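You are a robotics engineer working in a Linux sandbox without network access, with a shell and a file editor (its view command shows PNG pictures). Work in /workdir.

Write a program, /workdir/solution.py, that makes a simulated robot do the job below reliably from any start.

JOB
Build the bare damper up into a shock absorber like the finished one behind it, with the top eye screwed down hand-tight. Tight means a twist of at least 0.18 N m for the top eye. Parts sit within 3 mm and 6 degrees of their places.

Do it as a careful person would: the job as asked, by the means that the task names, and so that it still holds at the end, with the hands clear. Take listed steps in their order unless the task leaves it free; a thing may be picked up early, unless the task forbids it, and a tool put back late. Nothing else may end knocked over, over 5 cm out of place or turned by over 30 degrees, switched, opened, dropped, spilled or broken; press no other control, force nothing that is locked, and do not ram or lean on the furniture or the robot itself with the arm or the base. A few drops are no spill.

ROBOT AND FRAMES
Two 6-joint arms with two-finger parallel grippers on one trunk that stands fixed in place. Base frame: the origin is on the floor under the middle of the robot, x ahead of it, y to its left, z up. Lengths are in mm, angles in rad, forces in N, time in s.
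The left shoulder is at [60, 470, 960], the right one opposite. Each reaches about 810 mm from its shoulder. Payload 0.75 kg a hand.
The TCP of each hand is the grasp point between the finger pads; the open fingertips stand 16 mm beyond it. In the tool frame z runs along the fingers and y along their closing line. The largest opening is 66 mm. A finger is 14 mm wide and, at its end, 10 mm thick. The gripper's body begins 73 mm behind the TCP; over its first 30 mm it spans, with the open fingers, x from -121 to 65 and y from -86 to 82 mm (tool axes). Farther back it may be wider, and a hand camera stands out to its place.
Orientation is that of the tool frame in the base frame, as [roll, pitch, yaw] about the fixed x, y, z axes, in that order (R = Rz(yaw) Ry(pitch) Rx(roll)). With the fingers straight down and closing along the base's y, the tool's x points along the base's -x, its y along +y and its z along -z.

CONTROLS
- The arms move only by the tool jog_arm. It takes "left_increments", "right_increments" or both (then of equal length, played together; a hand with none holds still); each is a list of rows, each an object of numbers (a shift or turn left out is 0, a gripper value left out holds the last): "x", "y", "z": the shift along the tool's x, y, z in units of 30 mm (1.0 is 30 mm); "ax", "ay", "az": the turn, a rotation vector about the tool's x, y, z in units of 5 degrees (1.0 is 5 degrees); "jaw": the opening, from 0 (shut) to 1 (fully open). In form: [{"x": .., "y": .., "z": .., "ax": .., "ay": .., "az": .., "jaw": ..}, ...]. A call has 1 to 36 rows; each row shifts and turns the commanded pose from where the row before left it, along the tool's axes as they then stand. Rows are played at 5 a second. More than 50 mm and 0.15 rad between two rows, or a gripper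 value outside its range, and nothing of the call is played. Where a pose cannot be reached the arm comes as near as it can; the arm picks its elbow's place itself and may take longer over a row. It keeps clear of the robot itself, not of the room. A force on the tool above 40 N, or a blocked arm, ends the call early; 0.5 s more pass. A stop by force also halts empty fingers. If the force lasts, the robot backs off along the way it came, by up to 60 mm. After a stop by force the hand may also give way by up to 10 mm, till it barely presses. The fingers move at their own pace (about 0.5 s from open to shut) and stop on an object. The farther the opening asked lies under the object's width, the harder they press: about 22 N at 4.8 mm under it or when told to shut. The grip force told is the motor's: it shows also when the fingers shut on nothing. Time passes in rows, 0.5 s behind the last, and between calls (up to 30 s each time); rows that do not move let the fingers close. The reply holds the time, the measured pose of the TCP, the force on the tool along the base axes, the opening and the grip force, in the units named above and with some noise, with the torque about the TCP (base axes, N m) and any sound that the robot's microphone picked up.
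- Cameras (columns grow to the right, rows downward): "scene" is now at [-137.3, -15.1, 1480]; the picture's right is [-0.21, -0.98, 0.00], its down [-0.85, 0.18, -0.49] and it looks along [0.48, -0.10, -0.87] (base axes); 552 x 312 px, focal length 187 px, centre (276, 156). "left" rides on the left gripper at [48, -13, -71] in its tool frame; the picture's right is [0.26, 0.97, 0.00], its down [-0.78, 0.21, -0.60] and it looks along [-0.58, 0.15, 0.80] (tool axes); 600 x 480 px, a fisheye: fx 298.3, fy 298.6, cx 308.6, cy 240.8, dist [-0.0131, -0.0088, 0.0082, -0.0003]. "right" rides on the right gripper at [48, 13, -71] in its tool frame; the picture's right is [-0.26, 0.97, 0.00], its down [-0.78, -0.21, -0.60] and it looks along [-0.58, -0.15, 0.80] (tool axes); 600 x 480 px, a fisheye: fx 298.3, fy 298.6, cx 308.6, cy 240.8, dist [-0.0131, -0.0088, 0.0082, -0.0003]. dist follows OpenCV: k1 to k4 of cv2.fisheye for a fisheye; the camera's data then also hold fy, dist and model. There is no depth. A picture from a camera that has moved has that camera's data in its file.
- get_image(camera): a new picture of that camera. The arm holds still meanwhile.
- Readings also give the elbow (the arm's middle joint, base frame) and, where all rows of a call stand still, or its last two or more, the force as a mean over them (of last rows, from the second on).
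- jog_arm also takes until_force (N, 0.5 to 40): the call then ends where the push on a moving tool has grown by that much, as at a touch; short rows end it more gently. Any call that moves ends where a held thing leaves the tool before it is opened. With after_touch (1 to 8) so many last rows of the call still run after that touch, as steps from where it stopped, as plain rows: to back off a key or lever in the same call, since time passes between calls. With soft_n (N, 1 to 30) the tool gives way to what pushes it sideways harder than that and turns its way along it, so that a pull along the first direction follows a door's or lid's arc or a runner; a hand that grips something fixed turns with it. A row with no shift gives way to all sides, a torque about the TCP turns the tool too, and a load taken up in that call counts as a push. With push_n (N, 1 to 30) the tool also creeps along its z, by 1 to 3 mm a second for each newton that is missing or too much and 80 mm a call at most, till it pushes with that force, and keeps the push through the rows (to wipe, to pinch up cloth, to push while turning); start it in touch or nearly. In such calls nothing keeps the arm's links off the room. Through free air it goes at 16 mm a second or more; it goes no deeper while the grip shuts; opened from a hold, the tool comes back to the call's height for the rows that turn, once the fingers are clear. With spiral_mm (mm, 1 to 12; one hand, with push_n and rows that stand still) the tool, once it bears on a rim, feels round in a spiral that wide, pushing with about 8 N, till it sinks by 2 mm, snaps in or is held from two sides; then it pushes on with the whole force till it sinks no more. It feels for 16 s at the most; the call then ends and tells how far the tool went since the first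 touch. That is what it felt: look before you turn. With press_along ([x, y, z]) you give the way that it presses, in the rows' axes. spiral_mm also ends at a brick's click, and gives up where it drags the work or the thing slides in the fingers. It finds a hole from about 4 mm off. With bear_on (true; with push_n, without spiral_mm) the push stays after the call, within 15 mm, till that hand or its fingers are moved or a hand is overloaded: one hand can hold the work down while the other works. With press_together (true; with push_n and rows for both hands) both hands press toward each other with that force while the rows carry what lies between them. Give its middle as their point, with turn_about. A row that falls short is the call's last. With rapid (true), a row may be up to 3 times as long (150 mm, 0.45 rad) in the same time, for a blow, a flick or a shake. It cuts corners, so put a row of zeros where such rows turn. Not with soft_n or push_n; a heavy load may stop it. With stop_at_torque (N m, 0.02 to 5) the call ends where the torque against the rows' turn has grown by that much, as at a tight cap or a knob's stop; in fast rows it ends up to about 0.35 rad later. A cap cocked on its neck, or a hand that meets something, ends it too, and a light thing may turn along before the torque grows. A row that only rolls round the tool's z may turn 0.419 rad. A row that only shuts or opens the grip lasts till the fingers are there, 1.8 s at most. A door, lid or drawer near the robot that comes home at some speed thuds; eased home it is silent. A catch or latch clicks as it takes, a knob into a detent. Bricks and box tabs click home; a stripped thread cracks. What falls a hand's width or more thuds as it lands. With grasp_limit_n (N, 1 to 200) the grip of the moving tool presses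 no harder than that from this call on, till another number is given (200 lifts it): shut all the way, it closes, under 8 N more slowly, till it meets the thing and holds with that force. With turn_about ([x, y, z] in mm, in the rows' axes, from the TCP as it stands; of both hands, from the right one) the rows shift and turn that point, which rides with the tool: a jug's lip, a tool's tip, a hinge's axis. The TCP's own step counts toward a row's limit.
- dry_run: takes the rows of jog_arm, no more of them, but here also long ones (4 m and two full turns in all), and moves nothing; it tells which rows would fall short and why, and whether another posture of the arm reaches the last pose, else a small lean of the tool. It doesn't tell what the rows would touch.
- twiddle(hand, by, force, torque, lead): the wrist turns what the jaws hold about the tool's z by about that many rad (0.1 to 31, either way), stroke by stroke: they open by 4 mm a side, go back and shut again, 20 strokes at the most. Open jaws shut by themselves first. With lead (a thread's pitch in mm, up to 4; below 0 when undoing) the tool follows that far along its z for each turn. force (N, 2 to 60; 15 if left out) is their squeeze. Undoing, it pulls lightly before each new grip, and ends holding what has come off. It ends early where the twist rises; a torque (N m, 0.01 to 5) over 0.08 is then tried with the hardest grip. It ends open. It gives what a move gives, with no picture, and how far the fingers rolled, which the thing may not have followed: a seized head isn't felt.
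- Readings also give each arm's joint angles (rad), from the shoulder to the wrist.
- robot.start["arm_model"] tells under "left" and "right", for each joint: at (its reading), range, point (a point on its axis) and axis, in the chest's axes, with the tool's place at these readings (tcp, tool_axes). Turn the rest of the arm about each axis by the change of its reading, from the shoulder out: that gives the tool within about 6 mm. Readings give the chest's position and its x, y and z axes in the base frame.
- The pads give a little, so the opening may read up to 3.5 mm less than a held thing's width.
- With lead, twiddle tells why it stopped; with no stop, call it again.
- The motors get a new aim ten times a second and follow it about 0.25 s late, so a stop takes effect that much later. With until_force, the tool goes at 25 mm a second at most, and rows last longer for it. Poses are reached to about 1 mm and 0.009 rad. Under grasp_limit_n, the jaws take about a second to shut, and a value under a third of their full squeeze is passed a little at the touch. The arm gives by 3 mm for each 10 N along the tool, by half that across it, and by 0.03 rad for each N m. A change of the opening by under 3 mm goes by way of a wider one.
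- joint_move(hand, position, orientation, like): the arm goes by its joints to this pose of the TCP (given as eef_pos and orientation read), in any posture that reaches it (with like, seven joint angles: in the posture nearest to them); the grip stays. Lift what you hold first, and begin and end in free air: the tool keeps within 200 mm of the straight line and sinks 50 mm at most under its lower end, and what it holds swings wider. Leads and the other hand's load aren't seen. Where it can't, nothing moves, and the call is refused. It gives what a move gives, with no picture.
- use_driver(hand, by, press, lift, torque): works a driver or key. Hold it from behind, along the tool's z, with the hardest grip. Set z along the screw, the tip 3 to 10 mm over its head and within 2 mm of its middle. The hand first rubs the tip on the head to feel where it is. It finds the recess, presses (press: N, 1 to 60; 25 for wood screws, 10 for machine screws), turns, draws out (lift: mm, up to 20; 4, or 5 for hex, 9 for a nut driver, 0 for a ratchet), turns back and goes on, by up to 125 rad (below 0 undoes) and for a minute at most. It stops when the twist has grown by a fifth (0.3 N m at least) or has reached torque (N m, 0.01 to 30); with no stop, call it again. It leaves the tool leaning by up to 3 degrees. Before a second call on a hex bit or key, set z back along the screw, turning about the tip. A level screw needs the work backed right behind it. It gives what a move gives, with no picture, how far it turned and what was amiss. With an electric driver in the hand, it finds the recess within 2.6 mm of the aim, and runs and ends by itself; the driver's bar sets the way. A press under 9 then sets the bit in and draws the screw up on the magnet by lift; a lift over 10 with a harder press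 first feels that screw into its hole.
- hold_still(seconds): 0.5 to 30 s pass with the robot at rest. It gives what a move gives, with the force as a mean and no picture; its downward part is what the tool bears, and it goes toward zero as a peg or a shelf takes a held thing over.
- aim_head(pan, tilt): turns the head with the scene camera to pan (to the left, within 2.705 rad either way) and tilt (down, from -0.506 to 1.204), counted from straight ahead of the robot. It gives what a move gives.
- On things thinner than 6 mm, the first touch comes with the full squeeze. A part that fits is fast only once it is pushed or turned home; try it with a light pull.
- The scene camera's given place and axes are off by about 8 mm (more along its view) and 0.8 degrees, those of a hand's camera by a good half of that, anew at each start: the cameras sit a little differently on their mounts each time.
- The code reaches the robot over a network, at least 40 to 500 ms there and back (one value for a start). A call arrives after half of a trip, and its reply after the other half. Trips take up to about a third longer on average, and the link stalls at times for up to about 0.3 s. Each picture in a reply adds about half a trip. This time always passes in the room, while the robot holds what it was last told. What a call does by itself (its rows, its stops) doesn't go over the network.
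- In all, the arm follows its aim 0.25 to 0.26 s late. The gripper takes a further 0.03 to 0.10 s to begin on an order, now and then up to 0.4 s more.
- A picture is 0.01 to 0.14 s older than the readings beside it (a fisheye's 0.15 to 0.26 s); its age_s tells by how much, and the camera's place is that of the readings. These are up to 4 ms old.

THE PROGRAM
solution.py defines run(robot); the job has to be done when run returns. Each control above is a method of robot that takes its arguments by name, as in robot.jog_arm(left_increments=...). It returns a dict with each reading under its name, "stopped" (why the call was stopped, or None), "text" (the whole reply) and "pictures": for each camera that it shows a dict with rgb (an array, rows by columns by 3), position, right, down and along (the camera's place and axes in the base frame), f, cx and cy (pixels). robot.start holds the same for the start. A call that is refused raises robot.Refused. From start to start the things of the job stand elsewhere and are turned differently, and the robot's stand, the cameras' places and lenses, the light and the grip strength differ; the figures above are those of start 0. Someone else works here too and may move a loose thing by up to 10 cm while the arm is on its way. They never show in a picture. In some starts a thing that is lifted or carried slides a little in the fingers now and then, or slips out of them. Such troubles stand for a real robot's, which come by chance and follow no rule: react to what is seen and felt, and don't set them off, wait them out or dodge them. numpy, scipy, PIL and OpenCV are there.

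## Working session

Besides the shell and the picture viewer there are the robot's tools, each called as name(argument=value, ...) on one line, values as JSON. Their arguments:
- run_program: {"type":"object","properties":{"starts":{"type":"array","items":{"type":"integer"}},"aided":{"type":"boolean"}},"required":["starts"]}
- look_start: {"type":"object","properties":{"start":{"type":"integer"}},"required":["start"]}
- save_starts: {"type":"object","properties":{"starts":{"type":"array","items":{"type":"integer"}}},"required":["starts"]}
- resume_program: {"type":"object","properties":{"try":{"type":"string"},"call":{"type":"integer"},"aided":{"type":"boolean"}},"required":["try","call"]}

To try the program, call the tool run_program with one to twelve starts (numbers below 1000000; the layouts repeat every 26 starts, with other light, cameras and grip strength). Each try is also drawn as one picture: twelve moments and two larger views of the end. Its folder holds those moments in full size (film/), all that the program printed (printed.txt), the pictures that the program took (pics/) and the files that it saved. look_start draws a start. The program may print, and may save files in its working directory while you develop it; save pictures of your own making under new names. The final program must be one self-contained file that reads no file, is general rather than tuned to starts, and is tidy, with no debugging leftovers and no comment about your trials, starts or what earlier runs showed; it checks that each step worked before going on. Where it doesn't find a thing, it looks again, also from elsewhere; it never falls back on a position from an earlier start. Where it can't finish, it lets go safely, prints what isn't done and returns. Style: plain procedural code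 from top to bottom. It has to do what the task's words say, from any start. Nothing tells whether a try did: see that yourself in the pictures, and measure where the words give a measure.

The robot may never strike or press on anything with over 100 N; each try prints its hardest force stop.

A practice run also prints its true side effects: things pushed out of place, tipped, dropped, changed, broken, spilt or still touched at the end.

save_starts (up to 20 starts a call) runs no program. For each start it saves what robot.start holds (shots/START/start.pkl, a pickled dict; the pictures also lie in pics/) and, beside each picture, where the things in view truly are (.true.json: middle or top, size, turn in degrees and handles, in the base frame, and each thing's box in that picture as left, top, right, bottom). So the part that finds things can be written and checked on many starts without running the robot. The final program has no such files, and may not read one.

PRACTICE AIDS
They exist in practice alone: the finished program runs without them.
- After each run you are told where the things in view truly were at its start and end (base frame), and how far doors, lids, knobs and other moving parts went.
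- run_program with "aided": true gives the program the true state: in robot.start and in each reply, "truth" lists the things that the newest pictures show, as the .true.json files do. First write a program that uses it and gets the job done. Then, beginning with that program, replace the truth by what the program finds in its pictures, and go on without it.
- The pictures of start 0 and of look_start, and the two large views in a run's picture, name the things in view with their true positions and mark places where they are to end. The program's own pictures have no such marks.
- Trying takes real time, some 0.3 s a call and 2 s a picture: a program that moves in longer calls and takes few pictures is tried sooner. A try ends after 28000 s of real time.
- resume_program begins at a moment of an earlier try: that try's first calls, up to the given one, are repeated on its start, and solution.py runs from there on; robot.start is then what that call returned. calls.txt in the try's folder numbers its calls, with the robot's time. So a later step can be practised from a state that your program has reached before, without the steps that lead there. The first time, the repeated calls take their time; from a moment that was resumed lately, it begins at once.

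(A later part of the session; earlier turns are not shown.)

```bash
cd /workdir/src; cat c_find.py d_move.py e_start.py
```

```text
# ---------------------------------------------------------------- the parts and where they are

# For each part in the order of fitting: its radius and height; the height of its foot over the table once it is
# fitted (seat) and where it meets a narrow fit on its way down (gate); and for its grip the height of the
# fingertips over its foot, the point of the tool that lies on its axis, and the widths that may then be read.
PARTS = {
    "collar": SimpleNamespace(radius=25.5, height=18, seat=44, gate=116, tips=-1, pad=(3, 0, 9), widths=(31, 53)),
    "bump stop": SimpleNamespace(radius=13, height=22, seat=116, gate=192, tips=5, pad=(3, 0, 9), widths=(20, 28)),
    "spring": SimpleNamespace(radius=24.5, height=115, seat=52, gate=137, tips=80, pad=(3, 0, 9), widths=(42, 51)),
    "cap": SimpleNamespace(radius=25.5, height=18, seat=161, gate=192, tips=5, pad=(3, 0, 9), widths=(46, 53)),
    "top eye": SimpleNamespace(radius=18, height=48, seat=185, gate=193, tips=18, pad=(0, 0, 3), widths=(16, 33)),
}
HEADINGS = {"spring": np.arange(8) * np.pi / 4, "top eye": np.arange(6) * np.pi / 6}
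ON_TABLE = np.diag([3, 3, 1, 0.004, 0.004, 0.25])


def pillars(without=None):
    """Everything on the table as upright cylinders: rows of x, y, radius and the height of the top."""
    things = [(now.damper, *size) for size in ((50, 10), (22, 44), (15, 116), (5, ROD_TIP))]
    things += [(now.damper, PARTS[name].radius, PARTS[name].seat + PARTS[name].height) for name in now.fitted]
    things += [(frame, PARTS[name].radius, PARTS[name].height) for name, frame in now.loose.items() if name != without]
    for frame in now.finished:
        things += [(frame, 30, 235), (frame, 55, 10)] + [(frame @ pose((-58, y, 0)), 16, 32) for y in range(-40, 41, 20)]
    return np.array([(*frame[:2, 3], radius, frame[2, 3] + top) for frame, radius, top in things])


def room_at(place, without=None):
    """How far the nearest thing's side is from this place on the table."""
    things = pillars(without)
    return (np.linalg.norm(things[:, :2] - place[:2], axis=1) - things[:, 2]).min()


def screens(without=None):
    """The solids that may hide a part from a camera."""
    return [solid for x, y, radius, top in pillars(without) if top > TABLE + 40
            for solid in placed(pose((x, y, 0)), post(radius, TABLE, top, "core"))]


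def in_sight(view, frame, name):
    """The share of the part's outline that the view would show if it stood at frame."""
    part = PARTS[name]
    points = carry(frame, np.vstack([rim(part.radius, level * part.height)[0][2][0] for level in (0.2, 1)]))
    free = sample(view["free"], project(view, carry(inverse(view["pose"]), points)))
    return (free * ~hidden(screens(name), points, view["pose"][:3, 3])).mean()


def fit_part(name, views, frame, headings=(0,)):
    """Fit a part near frame in the views that show it best. Gives its pose and how well it fits."""
    def merit(view):
        return in_sight(view, frame, name) / np.linalg.norm(view["pose"][:3, 3] - frame[:3, 3])

    views = [dict(view, screens=screens(name)) for view in sorted(views, key=merit)[-2:]]
    distance = np.linalg.norm(views[-1]["pose"][:3, 3] - frame[:3, 3])
    widths = (8, 5, 3, 2, 1.5, 1, 0.8) if distance < 220 else (3, 2, 1.5, 1, 0.8)
    guesses = [frame @ pose(axes=turn(heading * Z)) for heading in headings]
    found, score, _ = best_fit(views, SHAPES[name], guesses, ON_TABLE, widths)
    overlay(views[-1], SHAPES[name], found)  # DBG
    return found, score - 0.04 * max(abs(found[2, 3] - TABLE) - 2.5, 0)


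def forget(name):
    now.last_seen[name] = now.loose.pop(name)[:3, 3]


def locate(name, views, centre, span):
    """Find a part that stands within span of centre. True if the views show it."""
    best, best_merit, mistaken = None, 0, []
    for frame, colour in search(views, PROBES[name], centre, span, 6):
        rivals = [other for other, at in now.loose.items() if np.linalg.norm(at[:2, 3] - frame[:2, 3]) < 25]
        if colour > 0.3 and colour / 2 + 0.85 > best_merit and (rivals or room_at(frame[:3, 3]) > 0):
            found, score = fit_part(name, views, frame, HEADINGS.get(name, (0,)))
            note("  candidate", name, found[:3, 3], np.degrees(bearing(found[:, 0])), colour, score)  # DBG
            if score > 0.45 and colour / 2 + score > best_merit:
                if all(score > fit_part(other, views, now.loose[other])[1] for other in rivals):
                    best, best_merit, mistaken = found, colour / 2 + score, rivals
    for other in mistaken:
        forget(other)
    if best is not None:
        now.loose[name] = pose([*best[:2, 3], TABLE], turn(bearing(best[:, 0]) * Z))
    return best is not None


# ---------------------------------------------------------------- keeping the hand clear

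def box_points(xs, ys, zs):
    ticks = [np.linspace(low, high, int(abs(high - low) / 13) + 2) for low, high in (xs, ys, zs)]
    return np.stack(np.meshgrid(*ticks), -1).reshape(-1, 3)


FINGER_BULK = np.vstack([box_points((-4, 10), (0, 9), (3, 16)), box_points((-10, 17), (0, 18), (-20, -10)),
                         box_points((-22, 30), (3, 27), (-71, -35))])
HAND_BULK = np.vstack([box_points((-14, 22), (-77, 77), (-84, -71)), box_points((-28, 28), (-77, 77), (-96, -85)),
                       box_points((-37, -24), (-15, 15), (-90, -82)), box_points((-106, -24), (-24, 24), (-135, -91)),
                       box_points((-117, -107), (-24, 24), (-120, -104)), box_points((-37, 22), (-37, 37), (-220, -103))])
CAMERA_BULK = np.vstack([box_points((28, 45), (6, 20), (-88, -78)), box_points((46, 66), (0, 25), (-90, -66))])


def bulk(hand, gap):
    return np.vstack([*on_fingers(FINGER_BULK, gap), HAND_BULK, CAMERA_BULK * [1, SIDE[hand], 1]])


def clearance(points, things):
    """The least distance of these points from the cylinders and from the robot's deck."""
    aside = np.linalg.norm(points[:, None, :2] - things[:, :2], axis=2) - things[:, 2]
    above = points[:, 2:] - things[:, 3]
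    return min(np.maximum(aside, above).min(), np.maximum(points[:, 0] - DECK_EDGE, points[:, 2] - DECK_TOP).min())


def within_reach(hand, tool):
    """The pose, drawn in toward the shoulder as far as the arm needs."""
    inward = unit((shoulder(hand) - tool[:3, 3]) * [1, 1, 0])
    for distance in range(0, 400, 5):
        joints = joints_for(hand, pose(distance * inward) @ tool)
        if joints[1] < JOINT_HIGH[1] and min(joints[2], joints[2] + now.errors[hand][2]) > JOINT_LOW[2]:
            break
    return pose(distance * inward) @ tool


def leaned(hand, tool, pivot):
    """The pose, leaned outward about pivot by up to 4 degrees where the arm would be all but straight."""
    axis = np.cross(unit((pivot - shoulder(hand)) * [1, 1, 0]), Z)
    for lean in np.linspace(0, 0.07, 15):
        result = pose(pivot, turn(lean * axis)) @ pose(-pivot) @ tool
        if joints_for(hand, result)[2] + min(now.errors[hand][2], 0) > 0.45:
            break
    return result


# ---------------------------------------------------------------- moving

# How far the command must be ahead of each joint to turn it backward or forward, against friction and weight.
LEADS = np.array([[-0.0055, -0.036, -0.016, -0.003, -0.003, -0.005], [0.0055, -0.01, -0.001, 0.003, 0.003, 0.005]])
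SAG = LEADS.mean(0)


def opening(hand):
    return now.reading[hand + "_gripper_width"]


def holds(hand, name):
    low, high = PARTS[name].widths
    return low < opening(hand) < high


def held_frame(hand):
    return tool_pose(hand) @ now.held.pose


def row(twist=np.zeros(6)):
    values = np.r_[twist[:3] / 30, np.degrees(twist[3:]) / 5]
    return dict(zip(("x", "y", "z", "ax", "ay", "az"), map(float, values)))


def jog(hand, rows, **options):
    """Play rows. True if they all ran; if not, the robot's command starts anew from where the arm is."""
    for first in range(0, len(rows), 36):
        now.reading = now.robot.jog_arm(**{hand + "_increments": rows[first:first + 36]}, **options)
        ran = not now.reading["stopped"] and not any("out of reach" in key for key in now.reading)
        if not ran:
            now.command[hand], now.adrift[hand] = read_joints(hand), True
            note("  jog", hand, options, now.reading["stopped"], extras(now.reading))  # DBG
        if now.held and not holds(hand, now.held.name):
            name, now.last_seen[now.held.name], now.held = now.held.name, held_frame(hand)[:3, 3], None
            raise Lost(name, hand)
        if not ran:
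            return False
    return True


def anchor(hand):
    """Rows only shift the robot's command, so after a stop or a push it is set outright, in free air."""
    tool = pose(shoulder(hand)) @ chain(now.command[hand])[-1]
    try:
        now.reading = now.robot.joint_move(hand=hand, position=tool[:3, 3].tolist(),
                                           orientation=Rotation.from_matrix(tool[:3, :3]).as_euler("xyz").tolist(),
                                           like=list(now.reading[hand + "_joint angles"]))
        now.adrift[hand] = False
    except now.robot.Refused as refusal:
        print("The command is left as it stands:", refusal)


def follow(hand, postures, pace, gap=None, **options):
    """Command the arm through these joint postures, by at most pace mm a row."""
    frames = [chain(now.command[hand])[-1]]
    for start, end in zip([now.command[hand], *postures], postures):
        length = np.linalg.norm(chain(end)[-1][:3, 3] - chain(start)[-1][:3, 3])
        swing = np.abs(end - start)[:5].sum() + abs(end[5] - start[5])
        count = int(max(length / pace, swing / 0.14)) + 1
        frames += [chain(joints)[-1] for joints in np.linspace(start, end, count + 1)[1:]]
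    rows = [row(twist_of(inverse(start) @ end)) for start, end in zip(frames, frames[1:])] + [row()]
    if gap is not None:
        rows[0]["jaw"] = min(gap / 66, 1.0)
    now.command[hand] = postures[-1]
    return jog(hand, rows, **options)


def straight(hand, start, end):
    """Joint postures along the straight way between two poses."""
    swing = twist_of(inverse(start) @ end)[3:]
    count = int(np.linalg.norm(end[:3, 3] - start[:3, 3]) / 20) + 1
    return [joints_for(hand, within_reach(hand, pose(start[:3, 3] + share * (end[:3, 3] - start[:3, 3]),
                                                     start[:3, :3] @ turn(share * swing))))
            for share in np.linspace(0, 1, count + 1)[1:]]


def glide(hand, target, pace=5, free=True, **options):
    """Go straight to a pose nearby.

    The joints stick, so each is commanded ahead by the lead that it needed when it last turned that way freely.
    """
    leads, start = now.leads[hand], read_joints(hand)
    lead, stuck_at, way, postures = now.command[hand] - start, start, np.zeros(6, int), []
    for joints in straight(hand, tool_pose(hand), target):
        moving = np.abs(joints - stuck_at) > 0.0025
        way = np.where(moving, joints > stuck_at, way)
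        lead, last_lead = np.where(moving, leads[way, range(6)], lead), lead
        postures += [stuck_at + lead] * bool(np.abs(lead - last_lead).max() > 0.005) + [joints + lead]
        stuck_at = np.where(moving, joints, stuck_at)
    at_rest = np.r_[joints[0] + leads[:, 0].mean(), postures[-1][1:]]
    ran = follow(hand, postures + [at_rest], pace, **options)
    if ran and free and not now.adrift[hand]:
        usual, telling = LEADS[way, range(6)], (joints - start) * (2 * way - 1) > [0.004] + [0.012] * 5
        needed = np.clip(postures[-1] - read_joints(hand), usual - 0.012, usual + 0.012)
        leads[way, range(6)] += telling * 0.5 * (needed - leads[way, range(6)])
    if VERBOSE: note("  glide", hand, np.r_[tool_pose(hand)[:3, 3] - target[:3, 3], twist_of(tool_pose(hand) @ inverse(target))[3:]] * DEG, now.reading[hand + "_contact_force"], ((joints - start) * 1000).round().astype(int), ((read_joints(hand) - joints) * 1000).round().astype(int))  # DBG
    return ran


def route(hand, goal):
    """Joint postures that lead up, across over everything, and down to goal."""
    start, things, points = tool_pose(hand), pillars(), bulk(hand, 66)[::2]
    if now.held:
        part = PARTS[now.held.name]
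        points = np.vstack([points, carry(now.held.pose, rim(part.radius, 0)[0][2][0])])
    best = (-np.inf, None)
    for level in range(int(TABLE) + 145, 1150, 25):
        rise = straight(hand, start, raised(start, max(level - start[2, 3], 0)))
        summit = raised(goal, max(level - goal[2, 3], 20))
        fall = straight(hand, summit, summit) + straight(hand, summit, goal)
        room = min(clearance(carry(tool_pose(hand, joints), points), things)
                   for joints in np.linspace(rise[-1], fall[0], 16))
        if room > best[0]:
            best = (room, rise + fall)
        if room > 30:
            break
    note("  route", hand, level, best[0])  # DBG
    return [joints + SAG for joints in best[1]]


def travel(hand, goal, gap=None):
    """Bring the hand to goal from above, with the other hand parked."""
    for other in SIDE:
        if other != hand:
            park(other)
    now.parked[hand] = False
    if not any(follow(hand, route(hand, goal), 25 if now.held else 35, gap) for _ in range(3)):
        raise Unfinished(f"the {hand} arm is blocked on its way")
    if now.adrift[hand]:
        anchor(hand)


def rest_pose(hand):
    """High up in front of the hand's own shoulder."""
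    return pose(shoulder(hand) + [270, 40 * SIDE[hand], 140], leaning(0, 0))


def park(hand):
    if not now.parked[hand]:
        now.parked[hand] = any(follow(hand, route(hand, rest_pose(hand)), 40, 66) for _ in range(3))


def set_fingers(hand, gap):
    jog(hand, [dict(row(), jaw=min(gap / 66, 1.0)), row()])


def viewpoint(hand, target, slant, distance, swing=0.0):
    """A free pose from which the hand's camera sees target, looking down at slant from the vertical."""
    heading = bearing(target - shoulder(hand))
    options = []
    for extra in (0, 0.4, -0.4, 0.8, -0.8, 1.3, -1.3):
        for lift in (0, 40, 80, 140):
            for tilt in (slant - 0.3, slant - 0.5, 0):
                eye = target - distance * leaning(slant, heading + swing + extra)[:, 2] + lift * Z
                axes = leaning(tilt, heading + swing + extra)
                tool = within_reach(hand, pose(eye - axes @ now.mount[hand][:3, 3], axes))
                room = clearance(carry(tool, bulk(hand, 66)), pillars())
                blind = hidden(screens(), target[None] + [[0, 0, 0]], eye).any() and room_at(target) > 0
                trouble = 20 * max(0.05 - slack(hand, tool), 0) + max(35 - room, 0) / 5 + blind
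                options.append((trouble + abs(extra) / 2 + lift / 150 + abs(slant - 0.3 - tilt), tool))
                if options[-1][0] < 0.01:
                    return tool
    return min(options, key=lambda option: option[0])[1]


# ---------------------------------------------------------------- choosing a grip

TILTS = np.radians([0, 12, 22, 32, 40])
WORK_AREA = 320  # farther from the damper other things may stand, so the hand rather stays high there


def holding_pose(name, place, tilt, heading):
    """The tool pose that holds a part which stands at place."""
    axes = leaning(tilt, heading)
    pad, lowest = axes @ PARTS[name].pad, axes @ [8, 0, 15.7]
    return pose(place - [pad[0], pad[1], lowest[2]] + PARTS[name].tips * Z, axes)


def grip_gap(name):
    """How wide the fingers open around a part."""
    return min(PARTS[name].widths[1] + 20, 66)


def awkwardness(hand, tool, rise, gap, things):
    """How bad a pose is that the hand comes down to from rise above it; infinite where it cannot."""
    leeway = min(slack(hand, tool), slack(hand, raised(tool, rise)))
    if leeway < 0:
        return np.inf
    points = carry(tool, bulk(hand, gap))
    room = clearance(points, things)
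    if room < 3:
        return np.inf
    strayed = (np.linalg.norm(points[:, :2] - now.damper[:2, 3], axis=1) * (points[:, 2] < TABLE + 105)).max()
    joints = joints_for(hand, tool)
    stretch = max(0.95 - joints_for(hand, raised(tool, rise))[2], 0)
    return ((max(22 - room, 0) / 7) ** 2 + 6 * max(0.25 - leeway, 0) + 4 * stretch
            + max(strayed - WORK_AREA, 0) / 20 + 0.5 * abs(joints[3]) + 0.15 * abs(joints[5]))


def least_awkward(hand, tools, rise, gap, things):
    return min(((awkwardness(hand, tool, rise, gap, things), tool) for tool in tools), key=lambda pair: pair[0])


def pick_pose(hand, name, frame, tilt):
    """The best way for this hand to take a part at frame with this tilt, as (awkwardness, tool pose)."""
    if name == "top eye":
        headings = bearing(frame[:, 0]) + np.arange(4) * np.pi / 2
    else:
        headings = np.radians(np.arange(0, 360, 12))
    tools = [holding_pose(name, frame[:3, 3], tilt, heading) for heading in headings]
    return least_awkward(hand, tools, 45, grip_gap(name), pillars(name))


def hover_pose(hand, name, tilt):
    """The best way for this hand to hold a part over the rod with this tilt, as (awkwardness, tool pose)."""
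    place = now.damper[:3, 3] + (ROD_TIP + 20) * Z
    outward = bearing(place - shoulder(hand))
    tools = [holding_pose(name, place, tilt, outward + swing) for swing in (0, 0.4, -0.4, 0.8, -0.8, 1.3, -1.3)]
    drop = ROD_TIP + 20 - max(PARTS[name].seat, ROD_TIP - 90 - PARTS[name].tips)
    cost, tool = least_awkward(hand, [raised(tool, -drop) for tool in tools], drop, grip_gap(name),
                               pillars(name)[4 + len(now.fitted):])
    return cost, raised(tool, drop)


def direct_plans(name, frame):
    """Ways to take a part from frame and put it on with the same hand: (cost, hand, tilt, tool), best first."""
    plans = []
    for hand in SIDE:
        for tilt in TILTS:
            putting = hover_pose(hand, name, tilt)[0]
            if putting < np.inf:
                taking, tool = pick_pose(hand, name, frame, tilt)
                plans.append((taking + putting + 2 * tilt + 0.3 * now.parked[hand], hand, tilt, tool))
    return sorted(plans, key=lambda plan: plan[0])


# ---------------------------------------------------------------- looking over the table

def begin(robot):
    now.robot, now.reading = robot, robot.start
    now.robot = Counted(robot)  # DBG
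    now.command = {hand: read_joints(hand) + SAG for hand in SIDE}
    now.adrift = {hand: True for hand in SIDE}
    now.leads = {hand: LEADS.copy() for hand in SIDE}
    now.parked = {hand: False for hand in SIDE}
    now.errors = {hand: np.zeros(len(ARM_DOUBT)) for hand in SIDE}
    now.doubt = {hand: np.eye(len(ARM_DOUBT)) for hand in SIDE}
    now.mount = {hand: drawn_mount(hand) for hand in SIDE}
    now.mount_score = {hand: 0.0 for hand in SIDE}
    now.sightings = {hand: [] for hand in SIDE}
    now.damper, now.held, now.finished = None, None, []
    now.loose, now.fitted, now.last_seen, now.stood = {}, {}, {}, {}


def find_damper():
    """Find the damper and the finished shock roughly, with the head camera."""
    for hand in SIDE:
        now.parked[hand] = follow(hand, straight(hand, tool_pose(hand), rest_pose(hand)), 40, 66)
        anchor(hand)
    for pan, tilt in ((0, 0.9), (0.3, 1.0), (-0.3, 0.8)):
        now.reading = now.robot.aim_head(pan=pan, tilt=tilt)
        view = take_picture("scene")
        keep_view(view)  # DBG
        damper, score = search([view], PROBES["damper"], np.array([420, 0]), 330, 1)[0]
        note("scene damper", damper[:3, 3], score)  # DBG
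        if score > 1.2:
            now.damper = damper
            now.finished = [search([view], PROBES["finished"], damper[:3, 3], 420, 1)[0][0]]
            return
    raise Unfinished("the damper is not to be seen")


def find_finished(views):
    for frame, score in search(views, PROBES["finished"], now.damper[:3, 3], 420, 4):
        note("finished", frame[:3, 3], score)  # DBG
        if score > 0.9 and np.linalg.norm(frame[:3, 3] - now.damper[:3, 3]) > 100:
            shape = DAMPER + [piece for name in ("collar", "cap")
                              for piece in placed(pose(PARTS[name].seat * Z), SHAPES[name])]
            guesses = [frame @ pose((x, y, 0), now.damper[:3, :3]) for x in (-10, 10) for y in (-10, 10)]
            found, score, _ = best_fit(views, shape + post(24, 52, 167, "core"), guesses, 2 * ON_TABLE,
                                       (5, 3, 2, 1.5, 1, 0.8))
            note("finished", twist_of(inverse(now.damper) @ found) * DEG, score)  # DBG
            now.finished = [pose(found[:3, 3], now.damper[:3, :3])]
            return


def measure_arm(hand):
    """Look at the damper from several sides, which calibrates the arm. Gives the views."""
    views = []
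    for slant, distance, swing in ((0.4, 410, 0), (0.66, 340, 0.7), (0.66, 340, -0.7), (0.7, 270, 0),
                                   (0.3, 440, 0.3), (0.55, 330, -0.3), (0.5, 300, 0.4)):
        travel(hand, viewpoint(hand, now.damper[:3, 3] + 60 * Z, slant, distance, swing), 66)
        view = look(hand)
        if sight_damper(view):
            views.append(view)
        if len(views) == 4:
            return views
    raise Unfinished(f"the {hand} camera does not find the damper")


def survey():
    """Calibrate both arms and find the parts in the same pictures."""
    find_damper()
    views = measure_arm("left") + measure_arm("right")
    find_finished(views)
    for name in ("spring", "bump stop", "cap", "collar", "top eye"):
        locate(name, views, now.damper[:3, 3], 340)
```

```bash
cd /workdir/src; cat f_work.py
```

```text
# ---------------------------------------------------------------- taking a part

def find_again(name):
    """Look for a part around where it was last seen, from more and more places and with both hands."""
    place = np.r_[now.last_seen.get(name, now.damper[:3, 3])[:2], TABLE]
    views = []
    for slant, distance, swing, span in ((0.4, 330, 0, 150), (0.55, 330, 0.9, 220), (0.55, 330, -0.9, 380)):
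        for hand in sorted(SIDE, key=lambda hand: np.linalg.norm(place - shoulder(hand))):
            travel(hand, viewpoint(hand, place, slant, distance, swing), 66)
            views.append(look(hand))
            sight_damper(views[-1])
            if locate(name, views, place, span):
                return
    raise Unfinished(f"the {name} is not to be seen")


def look_closely(hand, name):
    """Correct the pose of a loose part from just above it. False if it, or one beside it, is not where it was."""
    view, before = look(hand), dict(now.loose)
    for other, frame in before.items():
        near = np.linalg.norm(frame[:2, 3] - before[name][:2, 3]) < 150
        if other == name or near and in_sight(view, frame, other) > 0.9:
            found, score = fit_part(other, [view], frame, HEADINGS[other] if other == "spring" else (0,))
            note("close look", other, twist_of(inverse(frame) @ found) * DEG, score)  # DBG
            if score < (0.45 if other == name else 0.25):
                forget(other)
            elif other == name:
                now.loose[name] = pose(found[:3, 3], turn(bearing(found[:, 0]) * Z))
    return len(now.loose) == len(before)


def pick(hand, name, tilt, tool):
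    """Grip a loose part and lift it. True if the hand then holds it."""
    part, heading = PARTS[name], bearing(-tool[:, 0])
    turned = heading - bearing(now.loose[name][:, 0])
    on_table = now.loose[name][2, 3] < TABLE + 20
    travel(hand, raised(tool, part.height - part.tips + 45), grip_gap(name))
    for height in (part.height - part.tips + 8, 6):
        if on_table and not look_closely(hand, name):
            return False
        if name == "top eye":
            heading = bearing(now.loose[name][:, 0]) + turned
        tool = holding_pose(name, now.loose[name][:3, 3], tilt, heading)
        glide(hand, raised(tool, height))
    glide(hand, tool, 3, free=False)
    set_fingers(hand, 0)
    note("gripped", name, opening(hand), now.reading[hand + "_gripper_force"])  # DBG
    if not holds(hand, name):
        set_fingers(hand, grip_gap(name))
        forget(name)
        return False
    now.held = SimpleNamespace(name=name, hand=hand, taken=inverse(tool_pose(hand)) @ now.loose[name])
    now.held.taken[1, 3] = 0
    now.held.pose = now.held.taken
    if on_table:
        now.stood[name] = now.loose[name]
    del now.loose[name]
    if not on_table:
        draw_off(hand)
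    return True


def take(name):
    """Find a part and grip it. Gives the hand and the tilt of its grip."""
    for _ in range(6):
        for other in 2 * list(PARTS):
            if other not in now.loose and other not in now.fitted:
                find_again(other)
        plans = [plan for plan in direct_plans(name, now.loose[name]) if plan[0] < np.inf]
        if not plans:
            raise Unfinished(f"no hand gets at the {name}")
        cost, hand, tilt, tool = plans[0]
        note("=== plan", name, cost, hand, np.degrees(tilt), np.degrees(bearing(-tool[:, 0])))  # DBG
        if pick(hand, name, tilt, tool):
            return hand, tilt
    raise Unfinished(f"the fingers do not get hold of the {name}")


def look_at_held(hand):
    """Measure how the part lies in the fingers; it swings most easily about their closing line. Gives the view."""
    name, before = now.held.name, now.held.pose
    view = look(hand)
    tool, pad = view["pose"] @ inverse(now.mount[hand]), pose(PARTS[name].pad)
    pivot, to_part = (inverse(before) @ pad)[:3, 3], before[:3, :3].T
    spread = [np.r_[to_part @ shift, 0, 0, 0] for shift in np.diag([3, 0.7, 3])]
    spread += [np.r_[np.cross(pivot, to_part @ swing), to_part @ swing] for swing in np.diag([0.015, 0.06, 0.015])]
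    spread += [np.r_[0, 0, 0, 0, 0, 0.15 if name == "spring" else 0.02]]
    best_merit = 0.3
    for swing in (0, 0.2, -0.2):
        guess = tool @ pad @ pose(axes=turn(swing * Y)) @ inverse(pad) @ before
        found, score, _ = fit([view], SHAPES[name], guess, np.array(spread).T, (10, 7, 5, 3, 2, 1.5, 1, 0.8))
        merit = score - 0.5 * np.linalg.norm(twist_of(inverse(tool @ before) @ found)[3:5])
        if merit > best_merit:
            best_merit, now.held.pose = merit, inverse(tool) @ found
    overlay(view, SHAPES[name], tool @ now.held.pose)  # DBG
    note("in hand", name, twist_of(inverse(before) @ now.held.pose) * DEG, now.held.pose[:3, 3], best_merit, opening(hand))  # DBG
    view["screens"] = placed(tool @ now.held.pose, post(PARTS[name].radius + 1, 0, PARTS[name].height, "core"))
    return view


# ---------------------------------------------------------------- putting a part on

def foot_height(hand):
    return held_frame(hand)[2, 3] - TABLE


def off_axis(hand):
    return np.linalg.norm(held_frame(hand)[:2, 3] - now.damper[:2, 3])


def over_rod(hand, height, ahead=0.0):
    """The tool pose that has the held part upright on the damper's axis, its foot at this height.

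    ahead shifts the part away from the wrist.
    """
    axes = held_frame(hand)[:3, :3]
    foot = now.damper[:3, 3] + height * Z + ahead * unit(np.cross(tool_pose(hand)[:3, 1], Z))
    return leaned(hand, pose(foot, turn(np.cross(axes[:, 2], Z)) @ axes) @ inverse(now.held.pose), foot)


def lowest_foot(hand):
    """How far down the held part can be carried before it is seated or the rod would meet the gripper."""
    rod = pillars()[3:4]
    heights = np.arange(PARTS[now.held.name].seat, ROD_TIP, 2)
    return next(height for height in heights if clearance(carry(over_rod(hand, height), HAND_BULK), rod) > 5)


def aim(hand, height, ahead=0.0):
    """Bring the held part's foot down to this height over the damper, again if need be, till it is well met."""
    allowance = np.zeros(3)
    for tolerance, gain in ((1.0, 0.3), (1.3, 0.7), (1.6, 0.7), (2, 0)):
        glide(hand, pose(allowance) @ over_rod(hand, height + 10, ahead))
        target = over_rod(hand, height, ahead)
        glide(hand, pose(allowance) @ target)
        miss = (held_frame(hand) - target @ now.held.pose)[:3, 3] * [1, 1, 0]
        note("aimed", miss)  # DBG
        if abs(miss @ target[:3, 1]) < tolerance and np.linalg.norm(miss) < tolerance + 0.8:
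            return
        allowance -= gain * miss


def where(hand, tag):  # DBG
    f = held_frame(hand); away = unit(np.cross(tool_pose(hand)[:3, 1], Z)); R = np.array([away, np.cross(Z, away), Z])  # DBG
    note("   ", tag, "foot", R @ (f[:3, 3] - now.damper[:3, 3]), "tip", np.degrees(-R @ f[:3, 2])[:2], "F", R @ now.reading[hand + "_contact_force"])  # DBG


def wiggle_down(hand, height, ahead=0.0, swings=(0.016, 0.016)):
    """Sink slowly till the held part's foot would be at this height, while the wrist swings it round a little."""
    start = now.command[hand]
    way = joints_for(hand, over_rod(hand, height, ahead)) - read_joints(hand)
    shares = np.linspace(0, 1, 35)[1:, None]
    phases, fading = np.arange(len(shares)) * np.pi / 3, np.minimum(np.minimum(shares, 1 - shares) * 8, 1)
    postures = start + shares * way
    postures[:, 3:5] += fading * swings * np.column_stack([np.cos(phases), np.sin(phases)])
    follow(hand, list(postures), 25)


def well_held(hand):
    """Whether the part still lies in the fingers much as it was taken."""
    shift = twist_of(inverse(now.held.taken) @ now.held.pose)
    pad = np.array(PARTS[now.held.name].pad)
    grip = carry(inverse(now.held.pose), pad) - carry(inverse(now.held.taken), pad)
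    return np.linalg.norm(shift[3:5]) < 0.17 and np.linalg.norm(grip) < 7


def enter(hand, name):
    """Work the held part over the edge that it has to pass. True if it went in."""
    part = PARTS[name]
    if name == "top eye":
        aim(hand, part.gate + 3, -1.5)
        where(hand, "aim")  # DBG
        wiggle_down(hand, part.gate - 3, -1.5, (0.01, 0.004))
        if foot_height(hand) > part.gate - 2:
            wiggle_down(hand, part.gate - 5, 1.5, (0.014, 0.006))
    else:
        aim(hand, part.gate + 3)
    where(hand, "aim")  # DBG
    for _ in range(2):
        wiggle_down(hand, part.gate - 10)
        where(hand, "wiggled")  # DBG
        look_at_held(hand)
        where(hand, "seen")  # DBG
        if off_axis(hand) > 3.5 or held_frame(hand)[2, 2] < np.cos(0.16):
            return False
        if foot_height(hand) < part.gate - 6:
            break
    return foot_height(hand) < part.gate - 4.5


def carry_down(hand):
    """Lower the held part along the damper, a stretch at a time, and feel for the way where it sticks."""
    goal = lowest_foot(hand)
    while foot_height(hand) > goal + 4:
        before = foot_height(hand)
        aimed = max(before - 22, goal - 2)
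        glide(hand, over_rod(hand, aimed), 4, free=False)
        where(hand, "down")  # DBG
        if foot_height(hand) > aimed + 6:
            wiggle_down(hand, max(aimed, foot_height(hand) - 8))
            look_at_held(hand)
            where(hand, "felt")  # DBG
            if foot_height(hand) > max(before - 3, goal + 4):
                return False
    return True


def draw_off(hand):
    """Lift the held part till it is over the edge that it has to pass."""
    glide(hand, raised(tool_pose(hand), PARTS[now.held.name].gate + 18 - foot_height(hand)), free=False)
    if now.adrift[hand]:
        anchor(hand)


def put_on(hand, name, tilt):
    """Thread the held part onto the damper and carry it down as far as the hand can. True if that worked."""
    travel(hand, hover_pose(hand, name, tilt)[1])
    sight_damper(look_at_held(hand))
    for _ in range(4):
        if not well_held(hand):
            break
        if name == "collar":
            glide(hand, over_rod(hand, PARTS[name].gate + 19), 8)
            sight_damper(look_at_held(hand))
        if (name == "spring" or enter(hand, name)) and carry_down(hand):
            return True
        draw_off(hand)
        sight_damper(look_at_held(hand))
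    return False


def put_down():
    """Stand the held part back where it last stood on the table."""
    name, hand = now.held.name, now.held.hand
    if off_axis(hand) < 15:
        glide(hand, raised(tool_pose(hand), max(ROD_TIP + 18 - foot_height(hand), 0)), free=False)
    lying = now.held.pose if PARTS[name].height > 40 else now.held.taken
    axes = turn(np.cross((tool_pose(hand) @ lying)[:3, 2], Z)) @ (tool_pose(hand) @ lying)[:3, :3]
    tools = [pose(now.stood[name][:3, 3], turn(heading * Z) @ axes) @ inverse(lying) for heading in np.arange(30) * np.pi / 15]
    tool = least_awkward(hand, tools, 45, grip_gap(name), pillars())[1]
    travel(hand, raised(tool, 25))
    glide(hand, raised(tool, -2), 3, free=False)
    now.held, now.loose[name] = None, tool @ lying
    set_fingers(hand, grip_gap(name))


def let_go(hand):
    """Open the fingers and lift them clear of the rod."""
    name, now.held = now.held.name, None
    set_fingers(hand, grip_gap(name))
    tool = tool_pose(hand)
    glide(hand, raised(tool, max(TABLE + ROD_TIP + 45 - tool[2, 3], 45)), 12, free=False)


def seated(frame, height):
    """Whether a pose, counted from the damper's, is upright on its axis at this height."""
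    return abs(frame[2, 3] - height - 0.7) < 3 and np.hypot(*frame[:2, 3]) < 3.5 and frame[2, 2] > np.cos(0.08)


def find_on_damper(hand, name, height):
    """Look at the damper from the side for a part that should be at this height.

    Gives its pose counted from the damper's, or None if it is not on it.
    """
    part, best, best_score = PARTS[name], None, 0.45
    upright = [now.damper @ pose(height * Z, turn(heading * Z)) for heading in HEADINGS.get(name, (0,))]
    higher = [raised(frame, rise) for frame in upright for rise in np.arange(9, part.gate - height + 6, 9)]
    for swing in (0, 0.7, -0.7):
        now.fitted[name] = pose(height * Z)
        travel(hand, viewpoint(hand, now.damper[:3, 3] + (height / 2 + 50) * Z, 0.85, 200, swing), 66)
        del now.fitted[name]
        view = look(hand)
        view["screens"] = placed(upright[0], post(part.radius + 1, 0, part.height, "core"))
        sight_damper(view)
        view["screens"] = placed(now.damper, DAMPER)
        for guesses, tilt, handicap in ((upright, 0.02, 0), (higher, 0.1, 0.03)):
            found, score, _ = best_fit([view], SHAPES[name], guesses, np.diag([1, 1, 4, tilt, tilt, 0.25]))
            note("seat", name, twist_of(inverse(now.damper) @ found) * DEG, score)  # DBG
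            if guesses is upright: overlay(view, SHAPES[name], found)  # DBG
            if score - handicap > best_score:
                best, best_score = inverse(now.damper) @ found, score - handicap
        if best_score > 0.52 and seated(best, height):
            break
    return best


def install(name):
    """Bring a part to its place on the damper, and see that it is there."""
    for _ in range(6):
        try:
            hand, tilt = take(name)
            if not put_on(hand, name, tilt):
                put_down()
                continue
            now.last_seen[name] = held_frame(hand)[:3, 3]
            let_go(hand)
        except Lost as loss:
            print(loss)
            hand = loss.hand
            if np.linalg.norm(now.last_seen[name][:2] - now.damper[:2, 3]) > 25:
                continue
        frame = find_on_damper(hand, name, PARTS[name].seat)
        if frame is not None and seated(frame, PARTS[name].seat):
            now.fitted[name] = frame
            return
        if frame is not None:
            now.loose[name] = now.damper @ frame
    raise Unfinished(f"the {name} does not go onto the damper")
```

```bash
cd /workdir/src; cat g_screw.py h_run.py z_dbg.py p_lib.py
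```

```text
# ---------------------------------------------------------------- screwing the top eye down

EYE_HOME = PARTS["cap"].seat + PARTS["cap"].height
TIGHT = 0.42  # N m beyond the wrist's own friction: well over the 0.18 asked, as the reading is rough
STROKE_END = 1.6  # the wrist's angle where a stroke ends


def around_eye(hand, heading, rise=0):
    """The tool pose with the fingers upright on either side of the top eye's ring."""
    foot = now.damper[:3, 3] + (EYE_HOME + 3 + rise) * Z
    return leaned(hand, holding_pose("top eye", foot, 0, heading), foot + 32 * Z)


def roll(hand, angle, step, sink=0, **options):
    """Turn the wrist alone, while the hand sinks a little. True if it went all the way."""
    start = now.command[hand]
    lower = start + joints_for(hand, raised(tool_pose(hand), -sink)) - read_joints(hand)
    postures = np.linspace(lower, lower + [0, 0, 0, 0, 0, angle], int(abs(angle) / step) + 2)
    frames = [chain(joints)[-1] for joints in (start, *postures[1:])]
    now.command[hand] = postures[-1]
    rows = [row(twist_of(inverse(first) @ second)) for first, second in zip(frames, frames[1:])]
    return jog(hand, rows + [row()] * 3, **options)


def twist_felt(hand):
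    """The torque against the wrist's turning clockwise, its own friction included."""
    return -np.array(now.reading[hand + "_torque"]) @ chain(read_joints(hand))[-1][:3, 2]


def tighten(hand, friction):
    """Turn on by small steps. True once the twist is that of a tight eye."""
    for step in range(16):
        roll(hand, 0.05, 0.06)
        note("  tighten", read_joints(hand)[5], twist_felt(hand), friction, opening(hand))  # DBG
        if twist_felt(hand) - friction > TIGHT:
            return True
        if step > 3 and twist_felt(hand) - friction < 0.1:
            break
    return False


def grip_eye(hand):
    """Lower the open fingers round the top eye and shut them on its flat sides. True if they hold it so."""
    for _ in range(3):
        if now.adrift[hand]:
            glide(hand, raised(tool_pose(hand), 12), free=False)
            anchor(hand)
        heading = bearing(-tool_pose(hand)[:, 0])
        miss = tool_pose(hand)[:3, 3] - around_eye(hand, heading)[:3, 3]
        if np.hypot(*miss[:2]) > 2.5 or abs(miss[2]) > 5:
            glide(hand, around_eye(hand, heading, 10))
            glide(hand, around_eye(hand, heading), 3)
        set_fingers(hand, 0)
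        say(hand, "shut")  # DBG
        width = opening(hand)
        if 16 < width < 25:
            return True
        set_fingers(hand, 56)
        if width < 16:
            break
        roll(hand, -np.sign(read_joints(hand)[5]) * np.pi / 2, 0.4)
    return False


def turn_eye(hand, way, strokes):
    """Turn the top eye by half turns, down (way 1) or up (way -1), and lift the hand off it.

    Gives the number of strokes after which it was tight, or 0.
    """
    eye = now.damper @ now.fitted["top eye"]
    heading = min(bearing(eye[:, 0]) + np.array([0, np.pi]),
                  key=lambda heading: abs(joints_for(hand, around_eye(hand, heading))[5] + way))
    travel(hand, around_eye(hand, heading, 35), 56)
    roll(hand, -0.1, 0.2)
    roll(hand, 0.1, 0.06)
    friction, tight_after = max(twist_felt(hand), 0.08), 0
    note("friction", twist_felt(hand))  # DBG
    for stroke in range(1, strokes + 1):
        if not grip_eye(hand):
            break
        angle = way * STROKE_END - read_joints(hand)[5]
        if way > 0:
            ran = roll(hand, angle, 0.15, sink=2 if stroke == 1 else 0.6, stop_at_torque=0.22)
            say(hand, "turn")  # DBG
            if (not ran or twist_felt(hand) - friction > 0.2) and tighten(hand, friction):
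                tight_after = stroke
        else:
            roll(hand, angle, 0.15, sink=-0.6)
        set_fingers(hand, 56)
        if tight_after:
            break
        if way * read_joints(hand)[5] > 0.3:
            roll(hand, -way * np.pi, 0.4)
    glide(hand, raised(tool_pose(hand), 45), 12, free=False)
    return tight_after


def screw_down():
    """Screw the top eye down till it is tight, and see that it then sits on the cap."""
    hand = min(SIDE, key=lambda hand: np.linalg.norm(now.damper[:3, 3] - shoulder(hand) - now.errors[hand][6:9]))
    for _ in range(3):
        strokes = turn_eye(hand, 1, 16)
        frame = find_on_damper(hand, "top eye", EYE_HOME)
        if frame is None:
            install("top eye")
            continue
        now.fitted["top eye"] = frame
        if strokes and seated(frame, EYE_HOME):
            return
        if strokes:
            print("The top eye is stuck before it is down; it is undone and started anew.")
            turn_eye(hand, -1, strokes + 1)
    raise Unfinished("the top eye does not get tight on the cap")


# ---------------------------------------------------------------- the job

def clear_hands():
    """Put down what is still held, and take both hands away from the work."""
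    try:
        if now.held:
            put_down()
    except (Unfinished, now.robot.Refused) as trouble:
        print("The part in the hand was not put back:", trouble)
    for hand in SIDE:
        if now.damper is not None and not now.held:
            park(hand)


def run(robot):
    begin(robot)
    to_do = [f"fit the {name}" for name in PARTS] + ["screw the top eye down"]
    try:
        survey()
        for name in PARTS:
            checkpoint(name)  # DBG
            install(name)
            to_do.pop(0)
        checkpoint("screw")  # DBG
        screw_down()
        print("The shock absorber is built and its top eye is tight.")
    except (Unfinished, robot.Refused) as trouble:
        print(f"Stopped, as {trouble}. Not done: {', '.join(to_do)}.")
    finally:  # DBG
        dump()  # DBG
    clear_hands()
import pickle, time, os  # DBG
np.set_printoptions(precision=2, suppress=True, linewidth=170)  # DBG
DEG = np.array([1, 1, 1, 57.3, 57.3, 57.3])  # DBG
VIEWS = []; LOG = open('log.txt', 'w') if __name__ != 'builtins' else None  # DBG
def note(*a):  # DBG
    print("%5.1f" % getattr(now, "reading", {}).get("clock", 0), *[("%.2f" % v if isinstance(v, (float, np.floating)) else v) for v in a], file=LOG, flush=True)  # DBG
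def keep_view(view):  # DBG
    view["n"] = len(VIEWS); view["marks"] = []; view["opening"] = opening(view["hand"]) if "hand" in view else 0; VIEWS.append(view)  # DBG
    view["mount"] = now.mount.get(view.get("hand"))  # DBG
    view["state"] = {k: pickle.loads(pickle.dumps(getattr(now, k))) for k in ("damper", "fitted", "loose", "held", "errors", "doubt", "finished") if hasattr(now, k)}  # DBG
    note("picture", view["n"], view.get("hand"))  # DBG
def overlay(view, shape, frame):  # DBG
    eye = carry(inverse(frame), view["pose"][:3, 3]); P = outline(shape, eye)[0]; P = P[~hidden(shape, P, eye)]  # DBG
    view.get("marks", []).append(project(view, carry(inverse(view["pose"]) @ frame, P)).astype(np.float32))  # DBG
def dump():  # DBG
    pickle.dump([{k: v for k, v in w.items() if k not in ("soft", "cues", "free")} for w in VIEWS], open("views.pkl", "wb"))  # DBG
def extras(r):  # DBG
    return {k: v for k, v in r.items() if not any(w in k for w in ("eef_pos", "orientation", "left_", "right_", "chest", "head pan", "text", "pictures", "clock", "stopped", "truth", "joints allow", "taken"))}  # DBG
class Counted:  # DBG
    def __init__(s, robot, n=0): s.robot, s.n, s.start, s.Refused = robot, n, robot.start, robot.Refused  # DBG
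    def __getattr__(s, name):  # DBG
        def call(**kw):  # DBG
            s.n += 1; r = getattr(s.robot, name)(**kw)  # DBG
            if r.get("truth") and name == "get_image": note("  truth", [(t["name"].split()[-1], t["centre"], t["yaw"], t["tilt"]) for t in r["truth"] if t["name"].endswith(WATCH[0])])  # DBG
            if "heard" in r: note("  HEARD", r["heard"])  # DBG
            return r  # DBG
        return call  # DBG
WATCH = ["top eye"]  # DBG
def checkpoint(tag):  # DBG
    note("checkpoint", tag, "call", now.robot.n)  # DBG
    if tag in PARTS: WATCH[0] = tag  # DBG
    pickle.dump((now.robot.n, {k: v for k, v in vars(now).items() if k not in ("robot", "views")}), open("state_%s.pkl" % tag.split()[-1], "wb"))  # DBG
def restore(robot, path):  # DBG
    n, state = pickle.load(open(path, "rb")); vars(now).update(state); now.robot = Counted(robot, n)  # DBG
VERBOSE = False  # DBG
def say(hand, tag):  # DBG
    r = now.reading; t = tool_pose(hand)  # DBG
    note(tag, "tool", t[:3, 3] - now.damper[:3, 3], "lean", np.degrees(t[:2, 2]), "q5 %.2f" % read_joints(hand)[5], "F", r[hand + "_contact_force"], "twist", twist_felt(hand), "w", opening(hand), [(t["centre"], t["yaw"]) for t in r.get("truth", []) if t["name"] == "top eye"])  # DBG
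```

```bash
cd /workdir; cat dev/lg.sh; ls runs | tail -15; for r in runs/025_*; do echo "== $r"; grep -c "=== plan" $r/log.txt; grep -E "HEARD|checkpoint|tighten" $r/log.txt | tr '\n' '|' | cut -c1-900; echo; cat $r/printed.txt | head -8; done
```

```text
#!/bin/bash
# lg.sh run from_pattern [n]
sed -n "/$2/,\$p" /workdir/runs/$1/log.txt | grep -v "route" | cut -c1-170 | awk '/ picture /{printf "#%s ", $3; next} {print}' | sed -E 's/ +/ /g' | head -${3:-80}
024_start4
024_start7
024_start9
025_start0
025_start11
025_start12
025_start13
025_start14
025_start15
025_start17
025_start2
025_start3
025_start5
025_start6
025_start8
== runs/025_start0
5
 81.1 checkpoint collar call 24|154.6 checkpoint bump stop call 47|218.3 checkpoint spring call 69|272.6 checkpoint cap call 88|374.0 checkpoint top eye call 120|440.3 checkpoint screw call 140|571.2   tighten 0.47 0.41 0.10 20.70|572.8   tighten 0.52 0.48 0.10 20.70|574.3   tighten 0.57 0.55 0.10 20.70|

The shock absorber is built and its top eye is tight.
== runs/025_start11
5
 77.4 checkpoint collar call 24|141.8 checkpoint bump stop call 44|197.0 checkpoint spring call 65|250.5 checkpoint cap call 85|308.6 checkpoint top eye call 106|382.0 checkpoint screw call 130|506.6   tighten -1.10 0.37 0.09 20.70|508.0   tighten -1.06 0.44 0.09 20.70|509.5   tighten -1.01 0.48 0.09 20.80|510.9   tighten -0.96 0.48 0.09 21.00|512.4   tighten -0.91 0.59 0.09 21.60|

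The shock absorber is built and its top eye is tight.
== runs/025_start12
5
 65.5 checkpoint collar call 23|132.9 checkpoint bump stop call 45|187.9 checkpoint spring call 67|250.1 checkpoint cap call 88|296.2 checkpoint top eye call 106|360.9 checkpoint screw call 129|493.3   tighten 0.46 0.36 0.08 20.90|494.8   tighten 0.51 0.51 0.08 20.90|

The shock absorber is built and its top eye is tight.
== runs/025_start13
6
 76.4 checkpoint collar call 24|141.4 checkpoint bump stop call 44|230.9 checkpoint spring call 77|277.6 checkpoint cap call 96|325.5 checkpoint top eye call 114|449.4 checkpoint screw call 152|576.6   tighten -1.32 0.42 0.10 20.90|578.0   tighten -1.28 0.54 0.10 20.90|

The shock absorber is built and its top eye is tight.
== runs/025_start14
5
 78.0 checkpoint collar call 24|138.7 checkpoint bump stop call 44|211.6 checkpoint spring call 69|264.5 checkpoint cap call 89|317.3 checkpoint top eye call 108|374.6 checkpoint screw call 128|512.1   tighten 0.60 0.40 0.08 20.80|513.4   tighten 0.65 0.49 0.08 20.80|514.8   tighten 0.70 0.51 0.08 20.80|

The shock absorber is built and its top eye is tight.
== runs/025_start15
6
 79.2 checkpoint collar call 24|143.4 checkpoint bump stop call 43|196.6 checkpoint spring call 63|251.0 checkpoint cap call 83|312.8 checkpoint top eye call 105|401.4 checkpoint screw call 137|523.9   tighten 0.38 0.36 0.08 20.70|525.4   tighten 0.43 0.42 0.08 20.70|526.9   tighten 0.47 0.49 0.08 20.70|528.4   tighten 0.52 0.56 0.08 20.80|

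the top eye has left the fingers
The shock absorber is built and its top eye is tight.
== runs/025_start17
5
 83.0 checkpoint collar call 24|158.2 checkpoint bump stop call 44|236.3 checkpoint spring call 72|296.0 checkpoint cap call 92|357.7 checkpoint top eye call 114|419.7 checkpoint screw call 134|563.8   tighten -1.17 0.40 0.12 21.00|565.4   tighten -1.13 0.48 0.12 20.80|567.1   tighten -1.08 0.51 0.12 21.30|568.7   tighten -1.03 0.58 0.12 21.80|

The shock absorber is built and its top eye is tight.
== runs/025_start2
6
 76.1 checkpoint collar call 24|141.9 checkpoint bump stop call 44|206.2 checkpoint spring call 67|260.0 checkpoint cap call 87|316.3 checkpoint top eye call 106|391.8 checkpoint screw call 136|527.0   tighten 0.45 0.37 0.08 20.90|528.4   tighten 0.50 0.42 0.08 20.90|529.8   tighten 0.55 0.45 0.08 20.90|531.2   tighten 0.59 0.51 0.08 20.90|

the top eye has left the fingers
The shock absorber is built and its top eye is tight.
== runs/025_start3
5
 81.0 checkpoint collar call 24|142.1 checkpoint bump stop call 43|201.5 checkpoint spring call 64|254.5 checkpoint cap call 84|314.9 checkpoint top eye call 106|370.0 checkpoint screw call 125|507.4   tighten -1.17 0.38 0.09 20.90|508.8   tighten -1.13 0.42 0.09 20.90|510.2   tighten -1.08 0.44 0.09 20.90|511.6   tighten -1.03 0.50 0.09 20.90|513.0   tighten -0.98 0.57 0.09 21.40|

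The shock absorber is built and its top eye is tight.
== runs/025_start5
11
 77.9 checkpoint collar call 24|141.7 checkpoint bump stop call 44|200.7 checkpoint spring call 66|255.9 checkpoint cap call 86|313.7 checkpoint top eye call 105|

the top eye has left the fingers
Stopped, as the fingers do not get hold of the top eye. Not done: fit the top eye, screw the top eye down.
== runs/025_start6
5
 74.5 checkpoint collar call 23|204.0 checkpoint bump stop call 65|258.7 checkpoint spring call 87|321.1 checkpoint cap call 108|373.7 checkpoint top eye call 127|434.3 checkpoint screw call 148|558.1   tighten -1.18 0.39 0.09 20.80|559.6   tighten -1.13 0.47 0.09 20.80|561.0   tighten -1.08 0.55 0.09 20.80|

The shock absorber is built and its top eye is tight.
== runs/025_start8
6
 80.0 checkpoint collar call 23|148.1 checkpoint bump stop call 43|208.4 checkpoint spring call 66|297.9 checkpoint cap call 99|362.3 checkpoint top eye call 121|439.6 checkpoint screw call 144|585.3   tighten 0.93 0.40 0.10 20.80|586.9   tighten 0.97 0.50 0.10 20.80|588.4   tighten 1.02 0.53 0.10 20.80|

the spring has left the fingers
The shock absorber is built and its top eye is tight.
```

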